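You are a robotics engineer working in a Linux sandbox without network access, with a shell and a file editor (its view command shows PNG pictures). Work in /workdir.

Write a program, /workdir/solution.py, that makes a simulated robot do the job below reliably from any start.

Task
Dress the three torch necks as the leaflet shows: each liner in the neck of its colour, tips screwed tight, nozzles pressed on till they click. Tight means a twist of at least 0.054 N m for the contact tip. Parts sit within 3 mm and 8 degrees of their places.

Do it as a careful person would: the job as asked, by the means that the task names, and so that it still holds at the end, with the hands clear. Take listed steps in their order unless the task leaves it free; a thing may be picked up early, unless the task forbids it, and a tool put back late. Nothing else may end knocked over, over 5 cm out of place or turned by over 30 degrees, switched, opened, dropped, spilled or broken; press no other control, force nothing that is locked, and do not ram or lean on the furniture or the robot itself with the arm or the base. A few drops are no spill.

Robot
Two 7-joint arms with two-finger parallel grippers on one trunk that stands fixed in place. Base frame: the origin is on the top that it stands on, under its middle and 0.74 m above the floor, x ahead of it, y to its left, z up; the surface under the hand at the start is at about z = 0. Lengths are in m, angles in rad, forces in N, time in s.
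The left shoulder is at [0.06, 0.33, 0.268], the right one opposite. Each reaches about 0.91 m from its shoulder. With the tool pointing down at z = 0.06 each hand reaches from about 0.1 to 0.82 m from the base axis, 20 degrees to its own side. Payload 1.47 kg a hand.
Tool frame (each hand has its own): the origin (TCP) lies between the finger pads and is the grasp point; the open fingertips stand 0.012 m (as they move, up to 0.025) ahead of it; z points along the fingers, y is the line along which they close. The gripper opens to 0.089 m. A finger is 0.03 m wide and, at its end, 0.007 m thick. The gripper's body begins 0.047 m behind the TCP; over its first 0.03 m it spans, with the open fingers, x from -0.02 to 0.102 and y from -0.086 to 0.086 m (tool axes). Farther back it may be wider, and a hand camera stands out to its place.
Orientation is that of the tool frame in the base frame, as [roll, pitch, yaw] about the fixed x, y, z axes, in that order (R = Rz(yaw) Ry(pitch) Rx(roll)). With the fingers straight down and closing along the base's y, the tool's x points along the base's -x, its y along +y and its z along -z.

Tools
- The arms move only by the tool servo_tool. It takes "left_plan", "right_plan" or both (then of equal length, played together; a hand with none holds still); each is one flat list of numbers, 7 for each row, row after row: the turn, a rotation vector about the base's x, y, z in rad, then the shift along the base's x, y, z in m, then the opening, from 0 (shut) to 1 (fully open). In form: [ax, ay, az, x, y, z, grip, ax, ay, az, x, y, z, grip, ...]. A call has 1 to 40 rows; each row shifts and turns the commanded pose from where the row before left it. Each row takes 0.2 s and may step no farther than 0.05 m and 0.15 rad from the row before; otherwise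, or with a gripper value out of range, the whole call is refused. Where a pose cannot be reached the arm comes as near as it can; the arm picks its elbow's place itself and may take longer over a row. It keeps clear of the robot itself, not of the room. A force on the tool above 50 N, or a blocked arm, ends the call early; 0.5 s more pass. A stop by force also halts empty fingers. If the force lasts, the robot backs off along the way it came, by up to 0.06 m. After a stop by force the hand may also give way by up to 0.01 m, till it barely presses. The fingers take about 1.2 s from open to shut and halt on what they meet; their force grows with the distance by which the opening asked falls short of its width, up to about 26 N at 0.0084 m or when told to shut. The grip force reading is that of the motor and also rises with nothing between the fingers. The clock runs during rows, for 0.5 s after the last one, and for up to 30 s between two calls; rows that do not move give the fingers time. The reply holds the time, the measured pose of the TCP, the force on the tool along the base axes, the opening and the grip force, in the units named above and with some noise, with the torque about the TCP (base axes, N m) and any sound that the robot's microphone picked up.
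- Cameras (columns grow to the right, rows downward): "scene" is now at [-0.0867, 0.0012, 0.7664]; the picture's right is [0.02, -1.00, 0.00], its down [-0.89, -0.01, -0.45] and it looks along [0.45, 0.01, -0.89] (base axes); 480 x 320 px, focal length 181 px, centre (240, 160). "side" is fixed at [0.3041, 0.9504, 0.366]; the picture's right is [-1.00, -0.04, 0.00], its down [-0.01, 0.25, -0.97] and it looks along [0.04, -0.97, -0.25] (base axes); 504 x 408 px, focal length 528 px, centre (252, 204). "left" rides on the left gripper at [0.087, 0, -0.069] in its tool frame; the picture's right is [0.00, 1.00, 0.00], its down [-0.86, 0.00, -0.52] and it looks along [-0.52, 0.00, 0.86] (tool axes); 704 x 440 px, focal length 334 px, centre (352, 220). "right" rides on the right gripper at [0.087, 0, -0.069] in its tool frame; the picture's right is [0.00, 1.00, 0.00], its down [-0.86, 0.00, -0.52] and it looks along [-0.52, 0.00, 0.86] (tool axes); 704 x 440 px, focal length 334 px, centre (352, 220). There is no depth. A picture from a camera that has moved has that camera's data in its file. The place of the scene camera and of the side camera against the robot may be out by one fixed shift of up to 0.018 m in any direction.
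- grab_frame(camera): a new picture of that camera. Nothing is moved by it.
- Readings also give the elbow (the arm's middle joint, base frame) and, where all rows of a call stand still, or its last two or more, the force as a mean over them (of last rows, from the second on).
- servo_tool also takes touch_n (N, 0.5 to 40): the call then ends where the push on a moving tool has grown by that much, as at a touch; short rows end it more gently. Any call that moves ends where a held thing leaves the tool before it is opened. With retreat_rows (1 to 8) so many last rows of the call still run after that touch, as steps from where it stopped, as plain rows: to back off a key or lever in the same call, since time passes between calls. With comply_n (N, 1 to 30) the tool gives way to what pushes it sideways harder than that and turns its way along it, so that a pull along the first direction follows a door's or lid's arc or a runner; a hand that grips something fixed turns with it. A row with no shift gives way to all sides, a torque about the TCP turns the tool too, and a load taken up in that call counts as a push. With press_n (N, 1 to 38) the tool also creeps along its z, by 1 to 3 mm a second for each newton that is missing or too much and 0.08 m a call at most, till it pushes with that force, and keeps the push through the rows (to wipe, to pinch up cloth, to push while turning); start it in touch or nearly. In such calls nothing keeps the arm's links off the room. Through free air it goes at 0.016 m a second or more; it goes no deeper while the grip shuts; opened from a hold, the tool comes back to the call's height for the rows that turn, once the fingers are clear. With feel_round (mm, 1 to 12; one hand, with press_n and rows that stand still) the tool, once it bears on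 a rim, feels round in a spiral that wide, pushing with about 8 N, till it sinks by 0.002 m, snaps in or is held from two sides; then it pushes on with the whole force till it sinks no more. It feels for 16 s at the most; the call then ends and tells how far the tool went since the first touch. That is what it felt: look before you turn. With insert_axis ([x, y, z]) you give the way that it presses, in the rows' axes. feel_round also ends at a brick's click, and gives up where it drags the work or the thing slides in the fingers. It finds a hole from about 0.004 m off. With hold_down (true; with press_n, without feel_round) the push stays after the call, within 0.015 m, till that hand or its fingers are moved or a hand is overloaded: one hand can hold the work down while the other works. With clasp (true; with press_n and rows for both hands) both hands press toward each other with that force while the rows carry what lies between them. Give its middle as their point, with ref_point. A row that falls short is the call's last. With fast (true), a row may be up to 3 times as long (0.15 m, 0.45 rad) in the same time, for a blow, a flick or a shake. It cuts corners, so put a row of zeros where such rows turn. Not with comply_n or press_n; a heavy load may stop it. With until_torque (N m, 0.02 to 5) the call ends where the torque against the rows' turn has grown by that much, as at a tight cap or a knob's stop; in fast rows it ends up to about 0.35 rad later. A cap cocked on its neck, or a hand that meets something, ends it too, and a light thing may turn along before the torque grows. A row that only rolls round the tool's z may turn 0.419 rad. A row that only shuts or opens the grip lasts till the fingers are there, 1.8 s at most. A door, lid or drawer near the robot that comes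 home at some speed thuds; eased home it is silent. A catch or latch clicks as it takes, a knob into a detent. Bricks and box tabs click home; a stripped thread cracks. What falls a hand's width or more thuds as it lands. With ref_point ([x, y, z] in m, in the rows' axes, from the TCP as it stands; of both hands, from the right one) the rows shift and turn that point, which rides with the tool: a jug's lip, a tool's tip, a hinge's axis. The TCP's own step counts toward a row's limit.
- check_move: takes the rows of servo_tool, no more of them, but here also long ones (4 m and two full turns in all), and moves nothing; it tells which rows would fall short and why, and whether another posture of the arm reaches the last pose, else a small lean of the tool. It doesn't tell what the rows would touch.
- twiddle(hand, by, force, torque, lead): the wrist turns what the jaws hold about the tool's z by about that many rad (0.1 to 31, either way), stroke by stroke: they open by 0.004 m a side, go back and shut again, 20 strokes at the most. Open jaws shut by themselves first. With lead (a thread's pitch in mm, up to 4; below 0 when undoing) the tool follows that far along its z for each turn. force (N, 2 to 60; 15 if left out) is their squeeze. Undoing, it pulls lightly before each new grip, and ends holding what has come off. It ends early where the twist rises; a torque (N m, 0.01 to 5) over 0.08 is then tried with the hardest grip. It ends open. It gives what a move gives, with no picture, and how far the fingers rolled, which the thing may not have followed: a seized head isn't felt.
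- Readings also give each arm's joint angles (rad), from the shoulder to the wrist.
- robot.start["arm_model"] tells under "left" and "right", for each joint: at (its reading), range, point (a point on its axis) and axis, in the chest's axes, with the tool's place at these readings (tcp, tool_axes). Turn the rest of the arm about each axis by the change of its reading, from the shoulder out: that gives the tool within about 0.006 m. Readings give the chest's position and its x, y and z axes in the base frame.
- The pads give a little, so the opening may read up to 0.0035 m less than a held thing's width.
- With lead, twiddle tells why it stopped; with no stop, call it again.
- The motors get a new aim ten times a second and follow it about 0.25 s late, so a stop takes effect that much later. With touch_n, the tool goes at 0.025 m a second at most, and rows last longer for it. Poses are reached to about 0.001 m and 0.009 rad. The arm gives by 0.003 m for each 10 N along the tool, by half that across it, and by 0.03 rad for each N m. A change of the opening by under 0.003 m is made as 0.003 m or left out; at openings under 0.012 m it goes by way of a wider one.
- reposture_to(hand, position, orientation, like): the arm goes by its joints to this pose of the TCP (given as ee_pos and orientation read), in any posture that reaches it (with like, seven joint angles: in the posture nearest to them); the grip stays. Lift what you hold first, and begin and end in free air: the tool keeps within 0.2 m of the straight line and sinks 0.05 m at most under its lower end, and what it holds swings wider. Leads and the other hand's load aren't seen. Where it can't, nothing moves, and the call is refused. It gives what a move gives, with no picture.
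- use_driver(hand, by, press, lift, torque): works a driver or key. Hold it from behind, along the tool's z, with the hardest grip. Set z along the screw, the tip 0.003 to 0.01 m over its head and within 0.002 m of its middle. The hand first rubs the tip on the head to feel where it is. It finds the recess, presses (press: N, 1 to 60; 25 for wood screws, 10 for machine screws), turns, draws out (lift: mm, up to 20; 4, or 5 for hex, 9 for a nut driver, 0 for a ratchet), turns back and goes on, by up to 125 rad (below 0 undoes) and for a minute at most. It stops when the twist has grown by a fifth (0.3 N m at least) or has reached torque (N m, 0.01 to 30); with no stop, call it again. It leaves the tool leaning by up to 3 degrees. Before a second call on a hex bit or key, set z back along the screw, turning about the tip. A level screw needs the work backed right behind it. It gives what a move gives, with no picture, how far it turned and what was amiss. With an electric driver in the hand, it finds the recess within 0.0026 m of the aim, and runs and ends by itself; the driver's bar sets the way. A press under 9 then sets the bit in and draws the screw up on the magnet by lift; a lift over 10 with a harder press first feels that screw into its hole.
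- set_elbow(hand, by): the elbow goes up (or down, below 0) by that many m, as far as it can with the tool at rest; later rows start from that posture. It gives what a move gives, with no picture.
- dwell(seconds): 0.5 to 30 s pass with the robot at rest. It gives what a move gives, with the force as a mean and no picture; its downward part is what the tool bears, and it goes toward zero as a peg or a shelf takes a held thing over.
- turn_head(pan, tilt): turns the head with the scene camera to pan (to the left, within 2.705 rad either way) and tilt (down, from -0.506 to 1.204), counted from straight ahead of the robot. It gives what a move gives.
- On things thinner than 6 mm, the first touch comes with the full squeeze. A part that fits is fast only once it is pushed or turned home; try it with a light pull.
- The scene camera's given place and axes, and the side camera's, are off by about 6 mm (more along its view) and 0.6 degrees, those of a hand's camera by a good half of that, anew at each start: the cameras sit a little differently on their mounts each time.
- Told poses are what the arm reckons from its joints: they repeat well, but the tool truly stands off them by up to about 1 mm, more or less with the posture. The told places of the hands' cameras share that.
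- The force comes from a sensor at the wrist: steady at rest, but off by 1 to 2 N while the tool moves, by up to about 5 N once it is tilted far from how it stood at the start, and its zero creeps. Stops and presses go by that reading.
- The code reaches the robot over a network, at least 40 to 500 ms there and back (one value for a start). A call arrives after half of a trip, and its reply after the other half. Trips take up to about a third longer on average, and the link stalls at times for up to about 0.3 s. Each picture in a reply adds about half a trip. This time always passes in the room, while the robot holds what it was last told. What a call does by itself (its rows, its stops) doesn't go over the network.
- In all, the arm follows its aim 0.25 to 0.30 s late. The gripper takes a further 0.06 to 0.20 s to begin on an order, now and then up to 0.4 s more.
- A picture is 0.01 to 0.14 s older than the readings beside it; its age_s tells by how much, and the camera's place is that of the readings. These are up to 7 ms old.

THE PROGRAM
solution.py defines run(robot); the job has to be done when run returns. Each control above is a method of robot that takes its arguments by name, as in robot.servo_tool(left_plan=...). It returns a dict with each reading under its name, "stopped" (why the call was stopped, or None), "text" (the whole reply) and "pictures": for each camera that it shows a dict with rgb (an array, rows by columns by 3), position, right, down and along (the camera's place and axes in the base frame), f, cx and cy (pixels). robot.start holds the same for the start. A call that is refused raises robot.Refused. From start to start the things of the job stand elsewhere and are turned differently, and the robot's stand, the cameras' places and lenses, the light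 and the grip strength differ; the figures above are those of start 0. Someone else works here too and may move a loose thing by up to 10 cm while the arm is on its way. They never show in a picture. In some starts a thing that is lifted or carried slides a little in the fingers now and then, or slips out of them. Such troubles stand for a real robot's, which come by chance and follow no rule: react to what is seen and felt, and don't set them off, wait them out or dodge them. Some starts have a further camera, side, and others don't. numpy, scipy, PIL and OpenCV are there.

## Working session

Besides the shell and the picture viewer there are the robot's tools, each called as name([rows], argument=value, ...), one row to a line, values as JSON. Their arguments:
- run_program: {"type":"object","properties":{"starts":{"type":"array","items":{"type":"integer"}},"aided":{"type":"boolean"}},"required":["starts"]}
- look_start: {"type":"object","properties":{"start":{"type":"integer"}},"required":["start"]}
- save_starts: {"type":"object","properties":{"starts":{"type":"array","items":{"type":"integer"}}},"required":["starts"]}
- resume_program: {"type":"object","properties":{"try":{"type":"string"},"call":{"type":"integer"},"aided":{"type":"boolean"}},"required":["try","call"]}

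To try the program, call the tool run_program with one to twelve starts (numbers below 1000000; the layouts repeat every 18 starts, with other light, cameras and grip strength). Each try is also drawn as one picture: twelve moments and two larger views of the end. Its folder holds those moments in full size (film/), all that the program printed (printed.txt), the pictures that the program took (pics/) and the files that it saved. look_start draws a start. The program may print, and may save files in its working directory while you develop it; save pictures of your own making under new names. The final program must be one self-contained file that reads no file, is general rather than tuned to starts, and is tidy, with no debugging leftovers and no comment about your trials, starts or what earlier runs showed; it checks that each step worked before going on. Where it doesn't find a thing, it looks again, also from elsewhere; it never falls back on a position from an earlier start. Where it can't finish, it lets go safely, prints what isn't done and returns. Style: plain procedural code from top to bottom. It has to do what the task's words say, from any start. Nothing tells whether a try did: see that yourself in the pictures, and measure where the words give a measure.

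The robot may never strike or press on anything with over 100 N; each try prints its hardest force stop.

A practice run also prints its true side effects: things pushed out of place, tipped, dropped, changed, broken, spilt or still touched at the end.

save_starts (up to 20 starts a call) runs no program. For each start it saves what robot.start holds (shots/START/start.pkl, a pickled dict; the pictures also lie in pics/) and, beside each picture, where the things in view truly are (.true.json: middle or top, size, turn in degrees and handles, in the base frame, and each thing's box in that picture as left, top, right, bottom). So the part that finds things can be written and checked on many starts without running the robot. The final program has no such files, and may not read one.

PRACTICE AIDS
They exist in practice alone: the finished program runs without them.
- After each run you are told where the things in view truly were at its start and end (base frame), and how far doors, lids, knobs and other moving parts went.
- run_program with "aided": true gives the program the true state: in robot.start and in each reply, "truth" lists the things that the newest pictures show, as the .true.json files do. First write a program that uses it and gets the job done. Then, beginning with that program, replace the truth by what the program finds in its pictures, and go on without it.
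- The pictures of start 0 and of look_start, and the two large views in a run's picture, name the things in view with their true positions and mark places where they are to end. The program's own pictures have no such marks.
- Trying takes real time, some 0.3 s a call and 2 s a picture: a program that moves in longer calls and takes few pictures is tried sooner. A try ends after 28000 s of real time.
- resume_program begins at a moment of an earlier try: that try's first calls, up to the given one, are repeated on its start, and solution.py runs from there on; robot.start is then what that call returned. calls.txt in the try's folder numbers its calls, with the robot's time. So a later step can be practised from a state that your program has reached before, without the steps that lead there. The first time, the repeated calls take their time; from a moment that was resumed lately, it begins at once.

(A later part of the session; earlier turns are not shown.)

View /workdir/v/a.png

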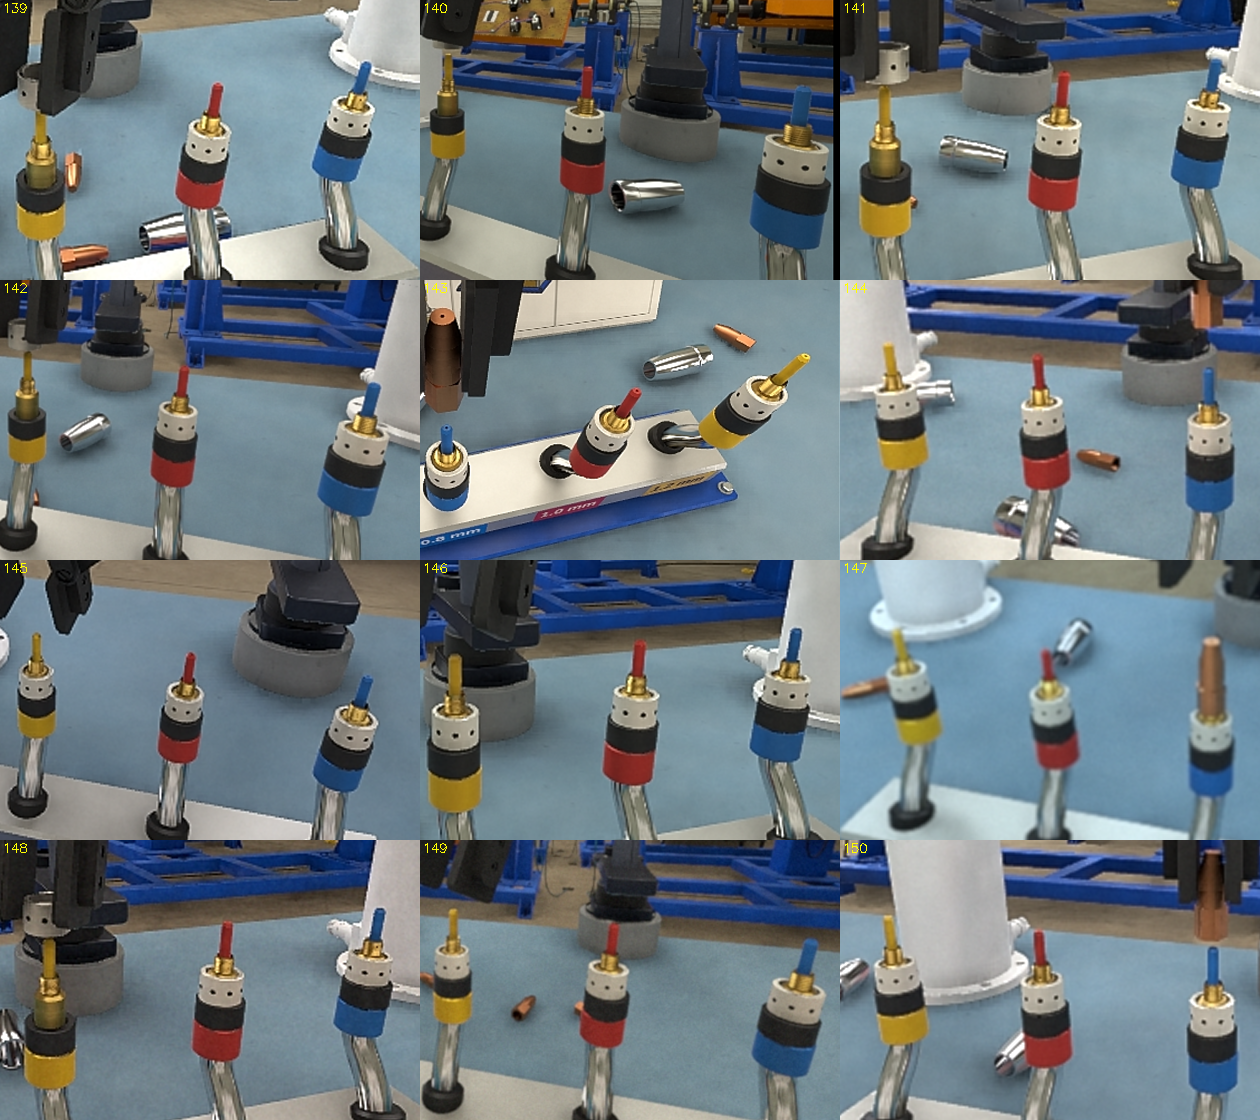

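run_program(starts=[151,152,153,154,155,156,157,158,159,160,161,162])

```text
start 151: the program ran to its end; ended at 1828 s after 790 calls; force stops 0; side effects: none; picture: runs/045_start151/film.png
truly, at the start (base frame, m): blue wire liner middle [0.355, 0.25, 0.029], turned -90.0 degrees; insulator ring middle [0.385, 0.065, 0.006], turned -27.0 degrees; gas diffuser middle [0.3, 0.187, 0.007], turned 50.0 degrees; red wire liner middle [0.355, 0.2, 0.029], turned -90.0 degrees; insulator ring middle [0.481, 0.304, 0.006], turned 78.0 degrees; gas diffuser middle [0.28, 0.253, 0.007], turned -69.0 degrees; yellow wire liner middle [0.355, 0.3, 0.029], turned -90.0 degrees; insulator ring middle [0.133, 0.163, 0.006], turned -68.0 degrees; gas diffuser middle [0.212, 0.403, 0.007], turned -20.0 degrees; contact tip middle [0.277, -0.198, 0.006], turned -163.0 degrees; plated nozzle middle [0.262, -0.326, 0.013], turned 100.0 degrees; contact tip middle [0.222, -0.104, 0.006], turned -99.0 degrees; plated nozzle middle [0.14, -0.14, 0.013], turned 168.0 degrees; contact tip middle [0.344, -0.16, 0.006], turned 28.0 degrees; plated nozzle middle [0.141, -0.395, 0.013], turned -93.0 degrees; leaflet middle [0.55, -0.089, 0.133], turned -83.0 degrees
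truly, at the end (base frame, m): blue wire liner middle [0.29, 0.085, 0.117], turned 121.0 degrees; insulator ring middle [0.289, -0.085, 0.098], turned -38.0 degrees; gas diffuser middle [0.29, 0.085, 0.111], turned 44.0 degrees; red wire liner middle [0.29, 0.0, 0.117], turned -133.0 degrees; insulator ring middle [0.29, 0.085, 0.098], turned 40.0 degrees; gas diffuser middle [0.29, 0.0, 0.111], turned -92.0 degrees; yellow wire liner middle [0.289, -0.085, 0.117], turned -128.0 degrees; insulator ring middle [0.29, 0.001, 0.098], turned 59.0 degrees; gas diffuser middle [0.29, -0.085, 0.111], turned 137.0 degrees; contact tip middle [0.29, 0.085, 0.137], turned -96.0 degrees; plated nozzle middle [0.29, 0.0, 0.131], turned 87.0 degrees; contact tip middle [0.29, -0.085, 0.137], turned 106.0 degrees; plated nozzle middle [0.29, 0.085, 0.131], turned -103.0 degrees; contact tip middle [0.29, 0.0, 0.137], turned -91.0 degrees; plated nozzle middle [0.291, -0.085, 0.131], turned 79.0 degrees
the nozzle isn't as it was seen before; trying again
All three necks are dressed.

start 152: the program ran to its end; ended at 1658 s after 885 calls; force stops 0; side effects: none; picture: runs/045_start152/film.png
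truly, at the start (base frame, m): blue wire liner middle [0.405, 0.2, 0.029], turned -90.0 degrees; insulator ring middle [0.449, 0.082, 0.006], turned 118.0 degrees; gas diffuser middle [0.262, -0.127, 0.007], turned -179.0 degrees; red wire liner middle [0.405, 0.15, 0.029], turned -90.0 degrees; insulator ring middle [0.223, -0.09, 0.006], turned 11.0 degrees; gas diffuser middle [0.26, 0.289, 0.007], turned -36.0 degrees; yellow wire liner middle [0.405, 0.25, 0.029], turned -90.0 degrees; insulator ring middle [0.323, 0.258, 0.006], turned -80.0 degrees; gas diffuser middle [0.553, 0.333, 0.007], turned -10.0 degrees; contact tip middle [0.34, -0.236, 0.006], turned 55.0 degrees; plated nozzle middle [0.458, -0.089, 0.013], turned 84.0 degrees; contact tip middle [0.297, -0.41, 0.006], turned -28.0 degrees; plated nozzle middle [0.43, -0.311, 0.013], turned 85.0 degrees; contact tip middle [0.265, -0.023, 0.006], turned 178.0 degrees; plated nozzle middle [0.172, -0.287, 0.013], turned -32.0 degrees; leaflet middle [0.621, -0.052, 0.133], turned -82.0 degrees
truly, at the end (base frame, m): blue wire liner middle [0.34, 0.035, 0.117], turned 100.0 degrees; insulator ring middle [0.34, -0.05, 0.098], turned 82.0 degrees; gas diffuser middle [0.34, 0.035, 0.111], turned -172.0 degrees; red wire liner middle [0.341, -0.05, 0.117], turned -160.0 degrees; insulator ring middle [0.34, 0.035, 0.098], turned 29.0 degrees; gas diffuser middle [0.34, -0.05, 0.111], turned 123.0 degrees; insulator ring middle [0.34, -0.135, 0.098], turned -122.0 degrees; gas diffuser middle [0.34, -0.135, 0.111], turned -147.0 degrees; contact tip middle [0.34, -0.135, 0.137], turned -144.0 degrees; plated nozzle middle [0.34, -0.05, 0.131], turned -85.0 degrees; contact tip middle [0.34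, -0.05, 0.137], turned -87.0 degrees; plated nozzle middle [0.34, 0.036, 0.131], turned -79.0 degrees; contact tip middle [0.34, 0.035, 0.137], turned -98.0 degrees; plated nozzle middle [0.34, -0.135, 0.131], turned -74.0 degrees
the red liner left the fingers; trying again
the fingers missed the diffuser; trying again
the tip left the fingers; trying again
the nozzle left the fingers; trying again
All three necks are dressed.

start 153: the program ran to its end; ended at 1559 s after 845 calls; force stops 0; side effects: none; picture: runs/045_start153/film.png
truly, at the start (base frame, m): blue wire liner middle [0.405, 0.2, 0.029], turned -90.0 degrees; insulator ring middle [0.459, 0.074, 0.006], turned -49.0 degrees; gas diffuser middle [0.433, 0.006, 0.007], turned -79.0 degrees; red wire liner middle [0.405, 0.15, 0.029], turned -90.0 degrees; insulator ring middle [0.496, 0.314, 0.006], turned -64.0 degrees; gas diffuser middle [0.342, 0.24, 0.007], turned 115.0 degrees; yellow wire liner middle [0.405, 0.25, 0.029], turned -90.0 degrees; insulator ring middle [0.303, 0.379, 0.006], turned -98.0 degrees; gas diffuser middle [0.34, 0.133, 0.007], turned -133.0 degrees; contact tip middle [0.193, -0.337, 0.006], turned 70.0 degrees; plated nozzle middle [0.381, -0.496, 0.013], turned -165.0 degrees; contact tip middle [0.434, -0.241, 0.006], turned -28.0 degrees; plated nozzle middle [0.224, -0.012, 0.013], turned 87.0 degrees; contact tip middle [0.273, -0.032, 0.006], turned -20.0 degrees; plated nozzle middle [0.305, -0.317, 0.013], turned -34.0 degrees; leaflet middle [0.626, -0.075, 0.133], turned -90.0 degrees
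truly, at the end (base frame, m): blue wire liner middle [0.34, 0.035, 0.117], turned 114.0 degrees; insulator ring middle [0.34, -0.135, 0.098], turned -155.0 degrees; gas diffuser middle [0.34, -0.135, 0.111], turned 95.0 degrees; red wire liner middle [0.34, -0.05, 0.117], turned -109.0 degrees; insulator ring middle [0.34, 0.035, 0.098], turned -176.0 degrees; gas diffuser middle [0.34, -0.05, 0.111], turned 75.0 degrees; yellow wire liner middle [0.34, -0.135, 0.117], turned -142.0 degrees; insulator ring middle [0.34, -0.05, 0.098], turned -142.0 degrees; gas diffuser middle [0.34, 0.035, 0.111], turned -165.0 degrees; contact tip middle [0.34, -0.135, 0.137], turned 57.0 degrees; plated nozzle middle [0.34, -0.134, 0.131], turned -86.0 degrees; contact tip middle [0.34, 0.035, 0.137], turned -85.0 degrees; plated nozzle middle [0.34, 0.035, 0.131], turned -87.0 degrees; contact tip middle [0.34, -0.05, 0.137], turned -75.0 degrees; plated nozzle middle [0.34, -0.051, 0.131], turned 79.0 degrees
the fingers missed the ring; trying again
All three necks are dressed.

start 154: the program ran to its end; ended at 2111 s after 902 calls; force stops 0; side effects: none; picture: runs/045_start154/film.png
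truly, at the start (base frame, m): blue wire liner middle [0.405, 0.3, 0.029], turned -90.0 degrees; insulator ring middle [0.251, -0.083, 0.006], turned -68.0 degrees; gas diffuser middle [0.232, 0.229, 0.007], turned 29.0 degrees; red wire liner middle [0.405, 0.25, 0.029], turned -90.0 degrees; insulator ring middle [0.35, 0.244, 0.006], turned 5.0 degrees; gas diffuser middle [0.318, 0.319, 0.007], turned -165.0 degrees; yellow wire liner middle [0.405, 0.35, 0.029], turned -90.0 degrees; insulator ring middle [0.261, 0.347, 0.006], turned -41.0 degrees; gas diffuser middle [0.453, 0.208, 0.007], turned -146.0 degrees; contact tip middle [0.453, -0.005, 0.006], turned -49.0 degrees; plated nozzle middle [0.365, -0.125, 0.013], turned 21.0 degrees; contact tip middle [0.266, 0.127, 0.006], turned 119.0 degrees; plated nozzle middle [0.284, -0.022, 0.013], turned 141.0 degrees; contact tip middle [0.242, -0.177, 0.006], turned -38.0 degrees; plated nozzle middle [0.33, -0.344, 0.013], turned 139.0 degrees; leaflet middle [0.596, -0.087, 0.133], turned -90.0 degrees
truly, at the end (base frame, m): blue wire liner middle [0.34, 0.135, 0.117], turned 114.0 degrees; insulator ring middle [0.34, 0.05, 0.098], turned -73.0 degrees; gas diffuser middle [0.34, -0.035, 0.111], turned 17.0 degrees; red wire liner middle [0.34, 0.05, 0.117], turned -108.0 degrees; insulator ring middle [0.34, 0.135, 0.098], turned -18.0 degrees; gas diffuser middle [0.34, 0.05, 0.111], turned 8.0 degrees; yellow wire liner middle [0.34, -0.035, 0.117], turned -138.0 degrees; insulator ring middle [0.34, -0.035, 0.098], turned -74.0 degrees; gas diffuser middle [0.34, 0.135, 0.111], turned -155.0 degrees; contact tip middle [0.34, 0.135, 0.137], turned -82.0 degrees; plated nozzle middle [0.34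, 0.135, 0.131], turned -102.0 degrees; contact tip middle [0.34, 0.05, 0.137], turned 143.0 degrees; plated nozzle middle [0.34, -0.035, 0.131], turned -105.0 degrees; contact tip middle [0.34, -0.035, 0.137], turned 26.0 degrees; plated nozzle middle [0.34, 0.049, 0.132], turned 100.0 degrees
the tip left the fingers; trying again
the tip left the fingers; trying again
the tip isn't as it was seen before; trying again
the nozzle left the fingers; trying again
the nozzle isn't to be seen on the yellow neck
All three necks are dressed.

start 155: the program ran to its end; ended at 1631 s after 735 calls; force stops 0; side effects: none; picture: runs/045_start155/film.png
truly, at the start (base frame, m): blue wire liner middle [0.355, 0.15, 0.029], turned -90.0 degrees; insulator ring middle [0.225, -0.1, 0.006], turned 30.0 degrees; gas diffuser middle [0.371, -0.035, 0.007], turned -62.0 degrees; red wire liner middle [0.355, 0.1, 0.029], turned -90.0 degrees; insulator ring middle [0.253, 0.148, 0.006], turned -92.0 degrees; gas diffuser middle [0.213, -0.02, 0.007], turned 180.0 degrees; yellow wire liner middle [0.355, 0.2, 0.029], turned -90.0 degrees; insulator ring middle [0.146, 0.122, 0.006], turned 11.0 degrees; gas diffuser middle [0.297, 0.257, 0.007], turned -144.0 degrees; contact tip middle [0.371, 0.036, 0.006], turned -77.0 degrees; plated nozzle middle [0.023, -0.245, 0.013], turned 156.0 degrees; contact tip middle [0.343, -0.302, 0.006], turned 20.0 degrees; plated nozzle middle [0.215, -0.275, 0.013], turned -42.0 degrees; plated nozzle middle [0.211, -0.193, 0.013], turned -158.0 degrees; leaflet middle [0.545, -0.024, 0.133], turned -76.0 degrees
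truly, at the end (base frame, m): blue wire liner middle [0.29, -0.015, 0.117], turned 130.0 degrees; insulator ring middle [0.29, -0.185, 0.098], turned 22.0 degrees; gas diffuser middle [0.29, -0.185, 0.111], turned -86.0 degrees; red wire liner middle [0.29, -0.1, 0.117], turned -113.0 degrees; insulator ring middle [0.29, -0.1, 0.098], turned -111.0 degrees; gas diffuser middle [0.29, -0.1, 0.111], turned -171.0 degrees; yellow wire liner middle [0.29, -0.185, 0.117], turned -127.0 degrees; insulator ring middle [0.29, -0.015, 0.098], turned 154.0 degrees; gas diffuser middle [0.29, -0.015, 0.111], turned -3.0 degrees; contact tip middle [0.29, -0.185, 0.137], turned -88.0 degrees; plated nozzle middle [0.29, -0.186, 0.132], turned -140.0 degrees; contact tip middle [0.29, -0.015, 0.137], turned -100.0 degrees; plated nozzle middle [0.29, -0.1, 0.131], turned -79.0 degrees; contact tip middle [0.29, -0.1, 0.137], turned 100.0 degrees; plated nozzle middle [0.289, -0.014, 0.131], turned -109.0 degrees
the left arm didn't keep to its way; trying again
All three necks are dressed.

start 156: the program ran to its end; ended at 1499 s after 777 calls; force stops 0; side effects: none; picture: runs/045_start156/film.png
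truly, at the start (base frame, m): blue wire liner middle [0.405, 0.2, 0.029], turned -90.0 degrees; insulator ring middle [0.26, 0.32, 0.006], turned 167.0 degrees; gas diffuser middle [0.434, 0.304, 0.007], turned 118.0 degrees; red wire liner middle [0.405, 0.15, 0.029], turned -90.0 degrees; insulator ring middle [0.483, 0.273, 0.006], turned -75.0 degrees; gas diffuser middle [0.457, -0.105, 0.007], turned -70.0 degrees; yellow wire liner middle [0.405, 0.25, 0.029], turned -90.0 degrees; insulator ring middle [0.445, 0.068, 0.006], turned -165.0 degrees; gas diffuser middle [0.294, -0.015, 0.007], turned 66.0 degrees; contact tip middle [0.217, -0.152, 0.006], turned -91.0 degrees; plated nozzle middle [0.229, -0.259, 0.013], turned 143.0 degrees; contact tip middle [0.436, -0.367, 0.006], turned 69.0 degrees; plated nozzle middle [0.2, -0.078, 0.013], turned -165.0 degrees; contact tip middle [0.446, -0.153, 0.006], turned -121.0 degrees; plated nozzle middle [0.356, -0.245, 0.013], turned 12.0 degrees; leaflet middle [0.616, -0.042, 0.133], turned -100.0 degrees
truly, at the end (base frame, m): blue wire liner middle [0.34, 0.035, 0.117], turned -171.0 degrees; insulator ring middle [0.34, -0.135, 0.098], turned -10.0 degrees; gas diffuser middle [0.34, 0.035, 0.111], turned -99.0 degrees; red wire liner middle [0.34, -0.05, 0.117], turned -105.0 degrees; insulator ring middle [0.34, -0.05, 0.098], turned -129.0 degrees; gas diffuser middle [0.34, -0.05, 0.111], turned 41.0 degrees; yellow wire liner middle [0.34, -0.135, 0.117], turned -139.0 degrees; insulator ring middle [0.34, 0.035, 0.098], turned 156.0 degrees; gas diffuser middle [0.34, -0.135, 0.111], turned 28.0 degrees; contact tip middle [0.34, -0.05, 0.137], turned -75.0 degrees; plated nozzle middle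 [0.34, -0.135, 0.131], turned 69.0 degrees; contact tip middle [0.34, -0.135, 0.137], turned 104.0 degrees; plated nozzle middle [0.339, -0.05, 0.131], turned 80.0 degrees; contact tip middle [0.34, 0.035, 0.137], turned -74.0 degrees; plated nozzle middle [0.34, 0.035, 0.131], turned 85.0 degrees
All three necks are dressed.

start 157: the program ran to its end; ended at 1445 s after 780 calls; force stops 0; side effects: none; picture: runs/045_start157/film.png
truly, at the start (base frame, m): blue wire liner middle [0.355, 0.2, 0.029], turned -90.0 degrees; insulator ring middle [0.422, 0.161, 0.006], turned -129.0 degrees; gas diffuser middle [0.09, 0.004, 0.007], turned 157.0 degrees; red wire liner middle [0.355, 0.15, 0.029], turned -90.0 degrees; insulator ring middle [0.536, 0.247, 0.006], turned 33.0 degrees; gas diffuser middle [0.329, 0.379, 0.007], turned 10.0 degrees; yellow wire liner middle [0.355, 0.25, 0.029], turned -90.0 degrees; insulator ring middle [0.146, 0.029, 0.006], turned -73.0 degrees; gas diffuser middle [0.228, 0.104, 0.007], turned -4.0 degrees; contact tip middle [0.166, -0.075, 0.006], turned -20.0 degrees; plated nozzle middle [0.252, -0.029, 0.013], turned -91.0 degrees; contact tip middle [0.249, -0.099, 0.006], turned 88.0 degrees; plated nozzle middle [0.414, -0.452, 0.013], turned 40.0 degrees; contact tip middle [0.062, -0.146, 0.006], turned 30.0 degrees; plated nozzle middle [0.196, -0.16, 0.013], turned -10.0 degrees; leaflet middle [0.577, -0.089, 0.133], turned -90.0 degrees
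truly, at the end (base frame, m): blue wire liner middle [0.29, 0.035, 0.117], turned 97.0 degrees; insulator ring middle [0.29, 0.035, 0.098], turned -163.0 degrees; gas diffuser middle [0.29, -0.135, 0.111], turned -54.0 degrees; red wire liner middle [0.29, -0.05, 0.117], turned 85.0 degrees; insulator ring middle [0.29, -0.135, 0.098], turned -8.0 degrees; gas diffuser middle [0.29, -0.05, 0.111], turned 151.0 degrees; yellow wire liner middle [0.29, -0.135, 0.117], turned -139.0 degrees; insulator ring middle [0.29, -0.05, 0.098], turned -56.0 degrees; gas diffuser middle [0.29, 0.035, 0.111], turned -170.0 degrees; contact tip middle [0.29, 0.035, 0.137], turned -69.0 degrees; plated nozzle middle [0.29, -0.136, 0.131], turned 2.0 degrees; contact tip middle [0.29, -0.05, 0.137], turned -99.0 degrees; plated nozzle middle [0.29, -0.05, 0.131], turned 104.0 degrees; contact tip middle [0.29, -0.135, 0.137], turned -28.0 degrees; plated nozzle middle [0.289, 0.036, 0.131], turned -99.0 degrees
the red liner left the fingers; trying again
the tip left the fingers; trying again
All three necks are dressed.

start 158: the program ran to its end; ended at 1541 s after 773 calls; force stops 0; side effects: none; picture: runs/045_start158/film.png
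truly, at the start (base frame, m): blue wire liner middle [0.355, 0.2, 0.029], turned -90.0 degrees; insulator ring middle [0.389, -0.184, 0.006], turned -63.0 degrees; gas diffuser middle [0.067, 0.128, 0.007], turned 64.0 degrees; red wire liner middle [0.355, 0.15, 0.029], turned -90.0 degrees; insulator ring middle [0.395, -0.128, 0.006], turned -123.0 degrees; gas diffuser middle [0.14, 0.063, 0.007], turned 136.0 degrees; yellow wire liner middle [0.355, 0.25, 0.029], turned -90.0 degrees; insulator ring middle [0.209, 0.233, 0.006], turned 178.0 degrees; gas diffuser middle [0.221, 0.276, 0.007], turned 67.0 degrees; contact tip middle [0.257, 0.144, 0.006], turned 53.0 degrees; plated nozzle middle [0.161, -0.016, 0.013], turned 127.0 degrees; contact tip middle [0.38, -0.259, 0.006], turned -180.0 degrees; plated nozzle middle [0.368, -0.065, 0.013], turned -81.0 degrees; contact tip middle [0.321, -0.285, 0.006], turned 99.0 degrees; plated nozzle middle [0.415, -0.405, 0.013], turned -178.0 degrees; leaflet middle [0.569, -0.001, 0.133], turned -100.0 degrees
truly, at the end (base frame, m): insulator ring middle [0.29, -0.05, 0.098], turned -57.0 degrees; gas diffuser middle [0.29, -0.135, 0.111], turned 154.0 degrees; insulator ring middle [0.29, 0.035, 0.098], turned -13.0 degrees; gas diffuser middle [0.29, 0.035, 0.111], turned 141.0 degrees; insulator ring middle [0.29, -0.135, 0.098], turned -81.0 degrees; gas diffuser middle [0.29, -0.05, 0.111], turned -86.0 degrees; contact tip middle [0.29, 0.035, 0.137], turned -104.0 degrees; plated nozzle middle [0.29, 0.035, 0.131], turned 100.0 degrees; contact tip middle [0.29, -0.05, 0.137], turned 87.0 degrees; plated nozzle middle [0.29, -0.134, 0.131], turned 118.0 degrees; contact tip middle [0.29, -0.135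, 0.137], turned -90.0 degrees; plated nozzle middle [0.29, -0.05, 0.131], turned 94.0 degrees
the diffuser left the fingers; trying again
the diffuser isn't to be seen on the red neck
the right arm didn't keep to its way; trying again
All three necks are dressed.

start 159: the program ran to its end; ended at 1594 s after 845 calls; force stops 0; side effects: none; picture: runs/045_start159/film.png
truly, at the start (base frame, m): blue wire liner middle [0.405, 0.1, 0.029], turned -90.0 degrees; insulator ring middle [0.095, 0.123, 0.006], turned -145.0 degrees; gas diffuser middle [0.213, -0.137, 0.007], turned 89.0 degrees; red wire liner middle [0.405, 0.05, 0.029], turned -90.0 degrees; insulator ring middle [0.341, 0.051, 0.006], turned -69.0 degrees; gas diffuser middle [0.443, -0.139, 0.007], turned -109.0 degrees; yellow wire liner middle [0.405, 0.15, 0.029], turned -90.0 degrees; insulator ring middle [0.264, -0.155, 0.006], turned 50.0 degrees; gas diffuser middle [0.352, 0.201, 0.007], turned -155.0 degrees; contact tip middle [0.181, -0.241, 0.006], turned 168.0 degrees; plated nozzle middle [0.259, -0.406, 0.013], turned 16.0 degrees; contact tip middle [0.194, -0.188, 0.006], turned 33.0 degrees; plated nozzle middle [0.156, -0.108, 0.013], turned 50.0 degrees; contact tip middle [0.329, -0.355, 0.006], turned 17.0 degrees; plated nozzle middle [0.403, -0.519, 0.013], turned 0.0 degrees; leaflet middle [0.617, -0.212, 0.133], turned -99.0 degrees
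truly, at the end (base frame, m): blue wire liner middle [0.34, -0.065, 0.117], turned 141.0 degrees; insulator ring middle [0.34, -0.15, 0.098], turned -21.0 degrees; gas diffuser middle [0.34, -0.15, 0.111], turned 50.0 degrees; red wire liner middle [0.339, -0.15, 0.117], turned -111.0 degrees; insulator ring middle [0.34, -0.065, 0.098], turned -71.0 degrees; gas diffuser middle [0.34, -0.235, 0.111], turned -177.0 degrees; yellow wire liner middle [0.34, -0.234, 0.117], turned -126.0 degrees; insulator ring middle [0.34, -0.235, 0.098], turned 27.0 degrees; gas diffuser middle [0.34, -0.065, 0.111], turned -15.0 degrees; contact tip middle [0.34, -0.235, 0.137], turned 32.0 degrees; plated nozzle middle [0.34, -0.15, 0.131], turned -95.0 degrees; contact tip middle [0.34, -0.15, 0.137], turned 88.0 degrees; plated nozzle middle [0.34, -0.064, 0.131], turned 75.0 degrees; contact tip middle [0.34, -0.065, 0.137], turned 104.0 degrees; plated nozzle middle [0.34, -0.235, 0.131], turned -75.0 degrees
the fingers missed the diffuser; trying again
the fingers missed the tip; trying again
the nozzle left the fingers; trying again
All three necks are dressed.

start 160: the program ran to its end; ended at 1596 s after 714 calls; force stops 0; side effects: none; picture: runs/045_start160/film.png
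truly, at the start (base frame, m): blue wire liner middle [0.405, 0.3, 0.029], turned -90.0 degrees; insulator ring middle [0.448, 0.096, 0.006], turned -17.0 degrees; gas diffuser middle [0.451, -0.04, 0.007], turned 136.0 degrees; red wire liner middle [0.405, 0.25, 0.029], turned -90.0 degrees; insulator ring middle [0.21, 0.054, 0.006], turned 165.0 degrees; gas diffuser middle [0.395, 0.473, 0.007], turned -123.0 degrees; yellow wire liner middle [0.405, 0.35, 0.029], turned -90.0 degrees; insulator ring middle [0.348, 0.273, 0.006], turned -52.0 degrees; gas diffuser middle [0.129, 0.222, 0.007], turned -42.0 degrees; contact tip middle [0.283, -0.05, 0.006], turned 32.0 degrees; plated nozzle middle [0.192, -0.017, 0.013], turned -32.0 degrees; contact tip middle [0.42, -0.189, 0.006], turned 98.0 degrees; plated nozzle middle [0.18, -0.271, 0.013], turned -130.0 degrees; contact tip middle [0.412, -0.286, 0.006], turned -115.0 degrees; plated nozzle middle [0.324, -0.147, 0.013], turned -6.0 degrees; leaflet middle [0.633, 0.027, 0.133], turned -92.0 degrees
truly, at the end (base frame, m): blue wire liner middle [0.34, 0.135, 0.117], turned 109.0 degrees; insulator ring middle [0.34, 0.049, 0.098], turned -148.0 degrees; gas diffuser middle [0.34, 0.05, 0.111], turned -21.0 degrees; red wire liner middle [0.34, 0.05, 0.117], turned -109.0 degrees; insulator ring middle [0.34, -0.035, 0.098], turned 170.0 degrees; gas diffuser middle [0.34, 0.135, 0.111], turned 167.0 degrees; yellow wire liner middle [0.339, -0.035, 0.117], turned 175.0 degrees; insulator ring middle [0.34, 0.135, 0.098], turned -71.0 degrees; gas diffuser middle [0.34, -0.035, 0.111], turned -171.0 degrees; contact tip middle [0.34, -0.035, 0.137], turned 102.0 degrees; plated nozzle middle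 [0.34, 0.05, 0.131], turned 93.0 degrees; contact tip middle [0.34, 0.05, 0.137], turned 104.0 degrees; plated nozzle middle [0.34, -0.035, 0.131], turned 85.0 degrees; contact tip middle [0.34, 0.135, 0.137], turned 109.0 degrees; plated nozzle middle [0.34, 0.135, 0.131], turned -97.0 degrees
the yellow liner left the fingers; trying again
All three necks are dressed.

start 161: the program ran to its end; ended at 1512 s after 750 calls; force stops 0; side effects: none; picture: runs/045_start161/film.png
truly, at the start (base frame, m): blue wire liner middle [0.405, 0.1, 0.029], turned -90.0 degrees; insulator ring middle [0.173, -0.159, 0.006], turned 128.0 degrees; gas diffuser middle [0.164, -0.241, 0.007], turned -92.0 degrees; red wire liner middle [0.405, 0.05, 0.029], turned -90.0 degrees; insulator ring middle [0.341, 0.085, 0.006], turned -53.0 degrees; gas diffuser middle [0.398, 0.26, 0.007], turned 0.0 degrees; yellow wire liner middle [0.405, 0.15, 0.029], turned -90.0 degrees; insulator ring middle [0.339, 0.133, 0.006], turned 121.0 degrees; gas diffuser middle [0.179, -0.203, 0.007], turned 168.0 degrees; contact tip middle [0.263, -0.092, 0.006], turned 123.0 degrees; plated nozzle middle [0.216, -0.389, 0.013], turned -17.0 degrees; contact tip middle [0.25, -0.514, 0.006], turned -45.0 degrees; plated nozzle middle [0.458, -0.058, 0.013], turned 134.0 degrees; contact tip middle [0.467, -0.384, 0.006], turned 26.0 degrees; plated nozzle middle [0.443, -0.303, 0.013], turned 93.0 degrees; leaflet middle [0.615, -0.119, 0.133], turned -93.0 degrees
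truly, at the end (base frame, m): insulator ring middle [0.34, -0.235, 0.098], turned 48.0 degrees; gas diffuser middle [0.34, -0.235, 0.111], turned 37.0 degrees; insulator ring middle [0.339, -0.065, 0.098], turned -123.0 degrees; gas diffuser middle [0.34, -0.065, 0.111], turned -62.0 degrees; insulator ring middle [0.34, -0.15, 0.098], turned 101.0 degrees; gas diffuser middle [0.34, -0.15, 0.111], turned -67.0 degrees; contact tip middle [0.34, -0.065, 0.137], turned 90.0 degrees; plated nozzle middle [0.34, -0.234, 0.131], turned 62.0 degrees; contact tip middle [0.34, -0.235, 0.137], turned 97.0 degrees; plated nozzle middle [0.34, -0.15, 0.131], turned 99.0 degrees; contact tip middle [0.34, -0.15, 0.137], turned -87.0 degrees; plated nozzle middle [0.341, -0.065, 0.131], turned 91.0 degrees
All three necks are dressed.

start 162: the program ran to its end; ended at 1700 s after 741 calls; force stops 0; side effects: none; picture: runs/045_start162/film.png
truly, at the start (base frame, m): blue wire liner middle [0.405, 0.3, 0.029], turned -90.0 degrees; insulator ring middle [0.471, -0.028, 0.006], turned 171.0 degrees; gas diffuser middle [0.512, 0.34, 0.007], turned 4.0 degrees; red wire liner middle [0.405, 0.25, 0.029], turned -90.0 degrees; insulator ring middle [0.235, 0.213, 0.006], turned 19.0 degrees; gas diffuser middle [0.465, 0.307, 0.007], turned 158.0 degrees; yellow wire liner middle [0.405, 0.35, 0.029], turned -90.0 degrees; insulator ring middle [0.254, 0.375, 0.006], turned 44.0 degrees; gas diffuser middle [0.474, 0.145, 0.007], turned 175.0 degrees; contact tip middle [0.183, 0.0, 0.006], turned -104.0 degrees; plated nozzle middle [0.361, -0.248, 0.013], turned 172.0 degrees; contact tip middle [0.261, -0.163, 0.006], turned 114.0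 degrees; plated nozzle middle [0.109, -0.22, 0.013], turned -59.0 degrees; contact tip middle [0.18, -0.356, 0.006], turned -160.0 degrees; plated nozzle middle [0.293, 0.012, 0.013], turned 71.0 degrees; leaflet middle [0.614, 0.065, 0.133], turned -87.0 degrees
truly, at the end (base frame, m): blue wire liner middle [0.34, 0.135, 0.117], turned 100.0 degrees; insulator ring middle [0.34, 0.135, 0.098], turned 167.0 degrees; gas diffuser middle [0.34, -0.035, 0.111], turned -50.0 degrees; red wire liner middle [0.34, 0.05, 0.117], turned -111.0 degrees; insulator ring middle [0.34, 0.049, 0.098], turned 180.0 degrees; gas diffuser middle [0.34, 0.05, 0.111], turned 117.0 degrees; yellow wire liner middle [0.34, -0.035, 0.117], turned -131.0 degrees; insulator ring middle [0.34, -0.035, 0.098], turned -146.0 degrees; gas diffuser middle [0.34, 0.135, 0.111], turned 167.0 degrees; contact tip middle [0.34, 0.05, 0.137], turned 97.0 degrees; plated nozzle middle [0.34, 0.135, 0.131], turned 92.0 degrees; contact tip middle [0.34, 0.135, 0.137], turned -92.0 degrees; plated nozzle middle [0.34, 0.05, 0.131], turned 78.0 degrees; contact tip middle [0.34, -0.035, 0.137], turned 102.0 degrees; plated nozzle middle [0.34, -0.035, 0.131], turned 128.0 degrees
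All three necks are dressed.
```

```bash
cd /workdir; OMP_NUM_THREADS=1 python3 dev/proof.py 045; cmp solution.py runs/045_start162/solution.py && cmp solution.py runs/044_start139/solution.py && echo same; cat runs/04[45]_*/printed.txt | sed -E 's/the (red |blue |yellow )?(liner|ring|diffuser|tip|nozzle)/the PART/; s/(left|right) arm/arm/; s/(red|blue|yellow) neck/neck/' | sort | uniq -c; grep -n -i "truth\|debug\|open(\|pickle\|trial\|start [0-9]" solution.py; head -30 solution.py
```

```text
same
     24 All three necks are dressed.
      4 the PART isn't as it was seen before; trying again
      3 the PART isn't to be seen on the neck
     13 the PART left the fingers; trying again
      5 the arm didn't keep to its way; trying again
     10 the fingers missed the PART; trying again
"""Dress three torch necks with liners, rings, diffusers, contact tips and nozzles.

The hand cameras find the necks and the parts by fitting their shapes to the pictures. Each part is picked up, passed
to the other hand where it lies the wrong way for its neck, lined up under both cameras, lowered by touch and then
measured on its seat. Tips are screwed down till the wrist feels the twist, nozzles pushed till they click.
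"""
import re
from contextlib import suppress
from itertools import product

import cv2
import numpy as np
from scipy.spatial.transform import Rotation

MM = 0.001
X, Y, Z = np.eye(3)
DOWN = np.diag([-1.0, 1.0, -1.0])
HANDS = ("left", "right")
OPEN = 0.0888


# ---------------------------------------------------------------- geometry

def unit(v):
    v = np.asarray(v, float)
    return v / (np.linalg.norm(v, axis=-1, keepdims=True) + 1e-12)


def norm(v):
    return np.linalg.norm(v, axis=-1)
```

View /workdir/v/a.png

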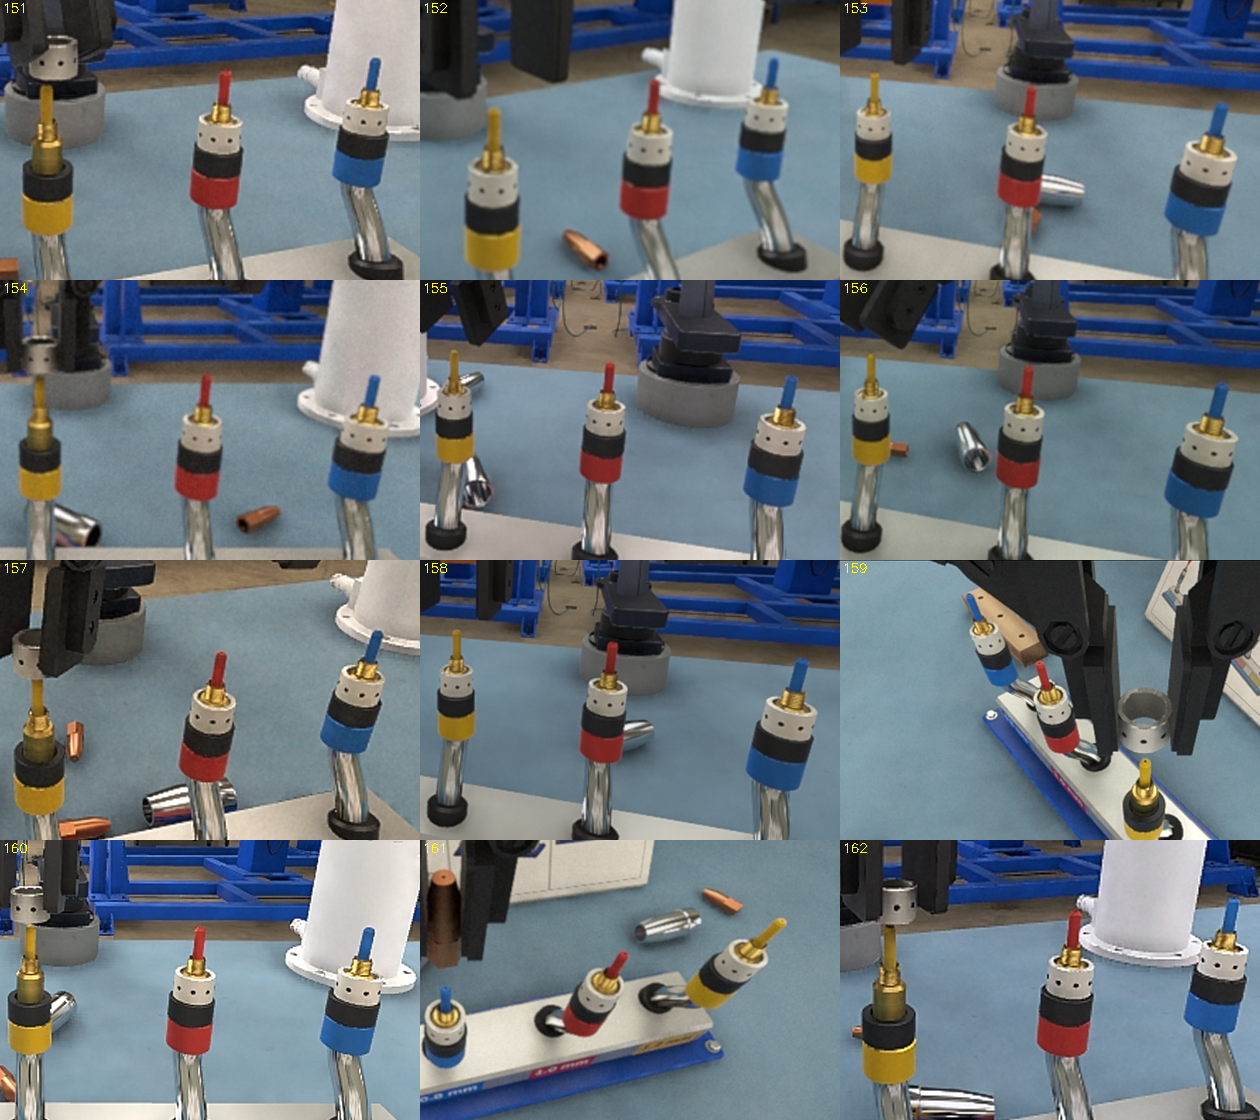

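View /workdir/runs/045_start154/film.png

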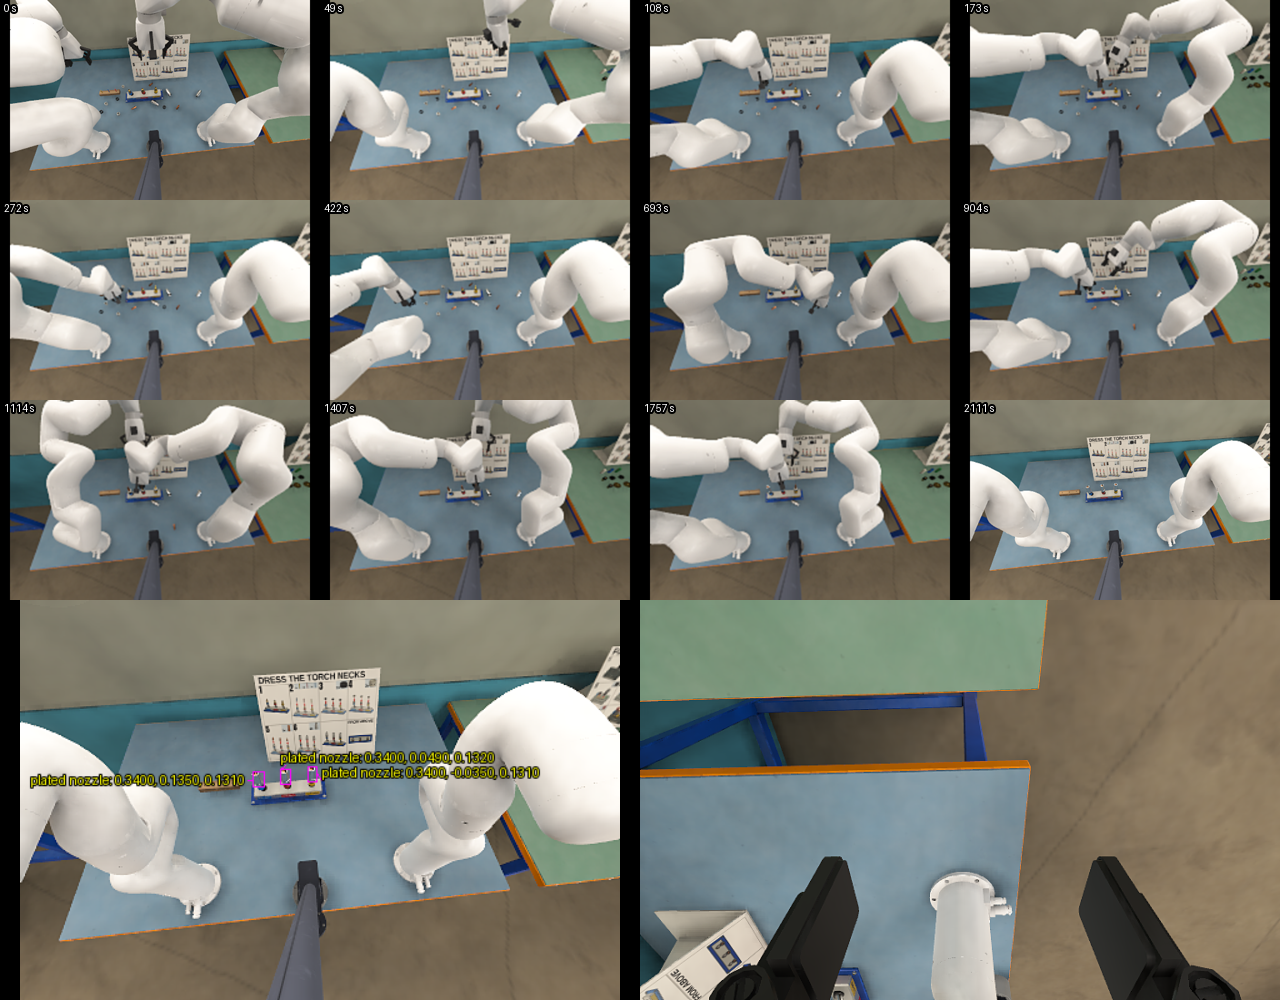

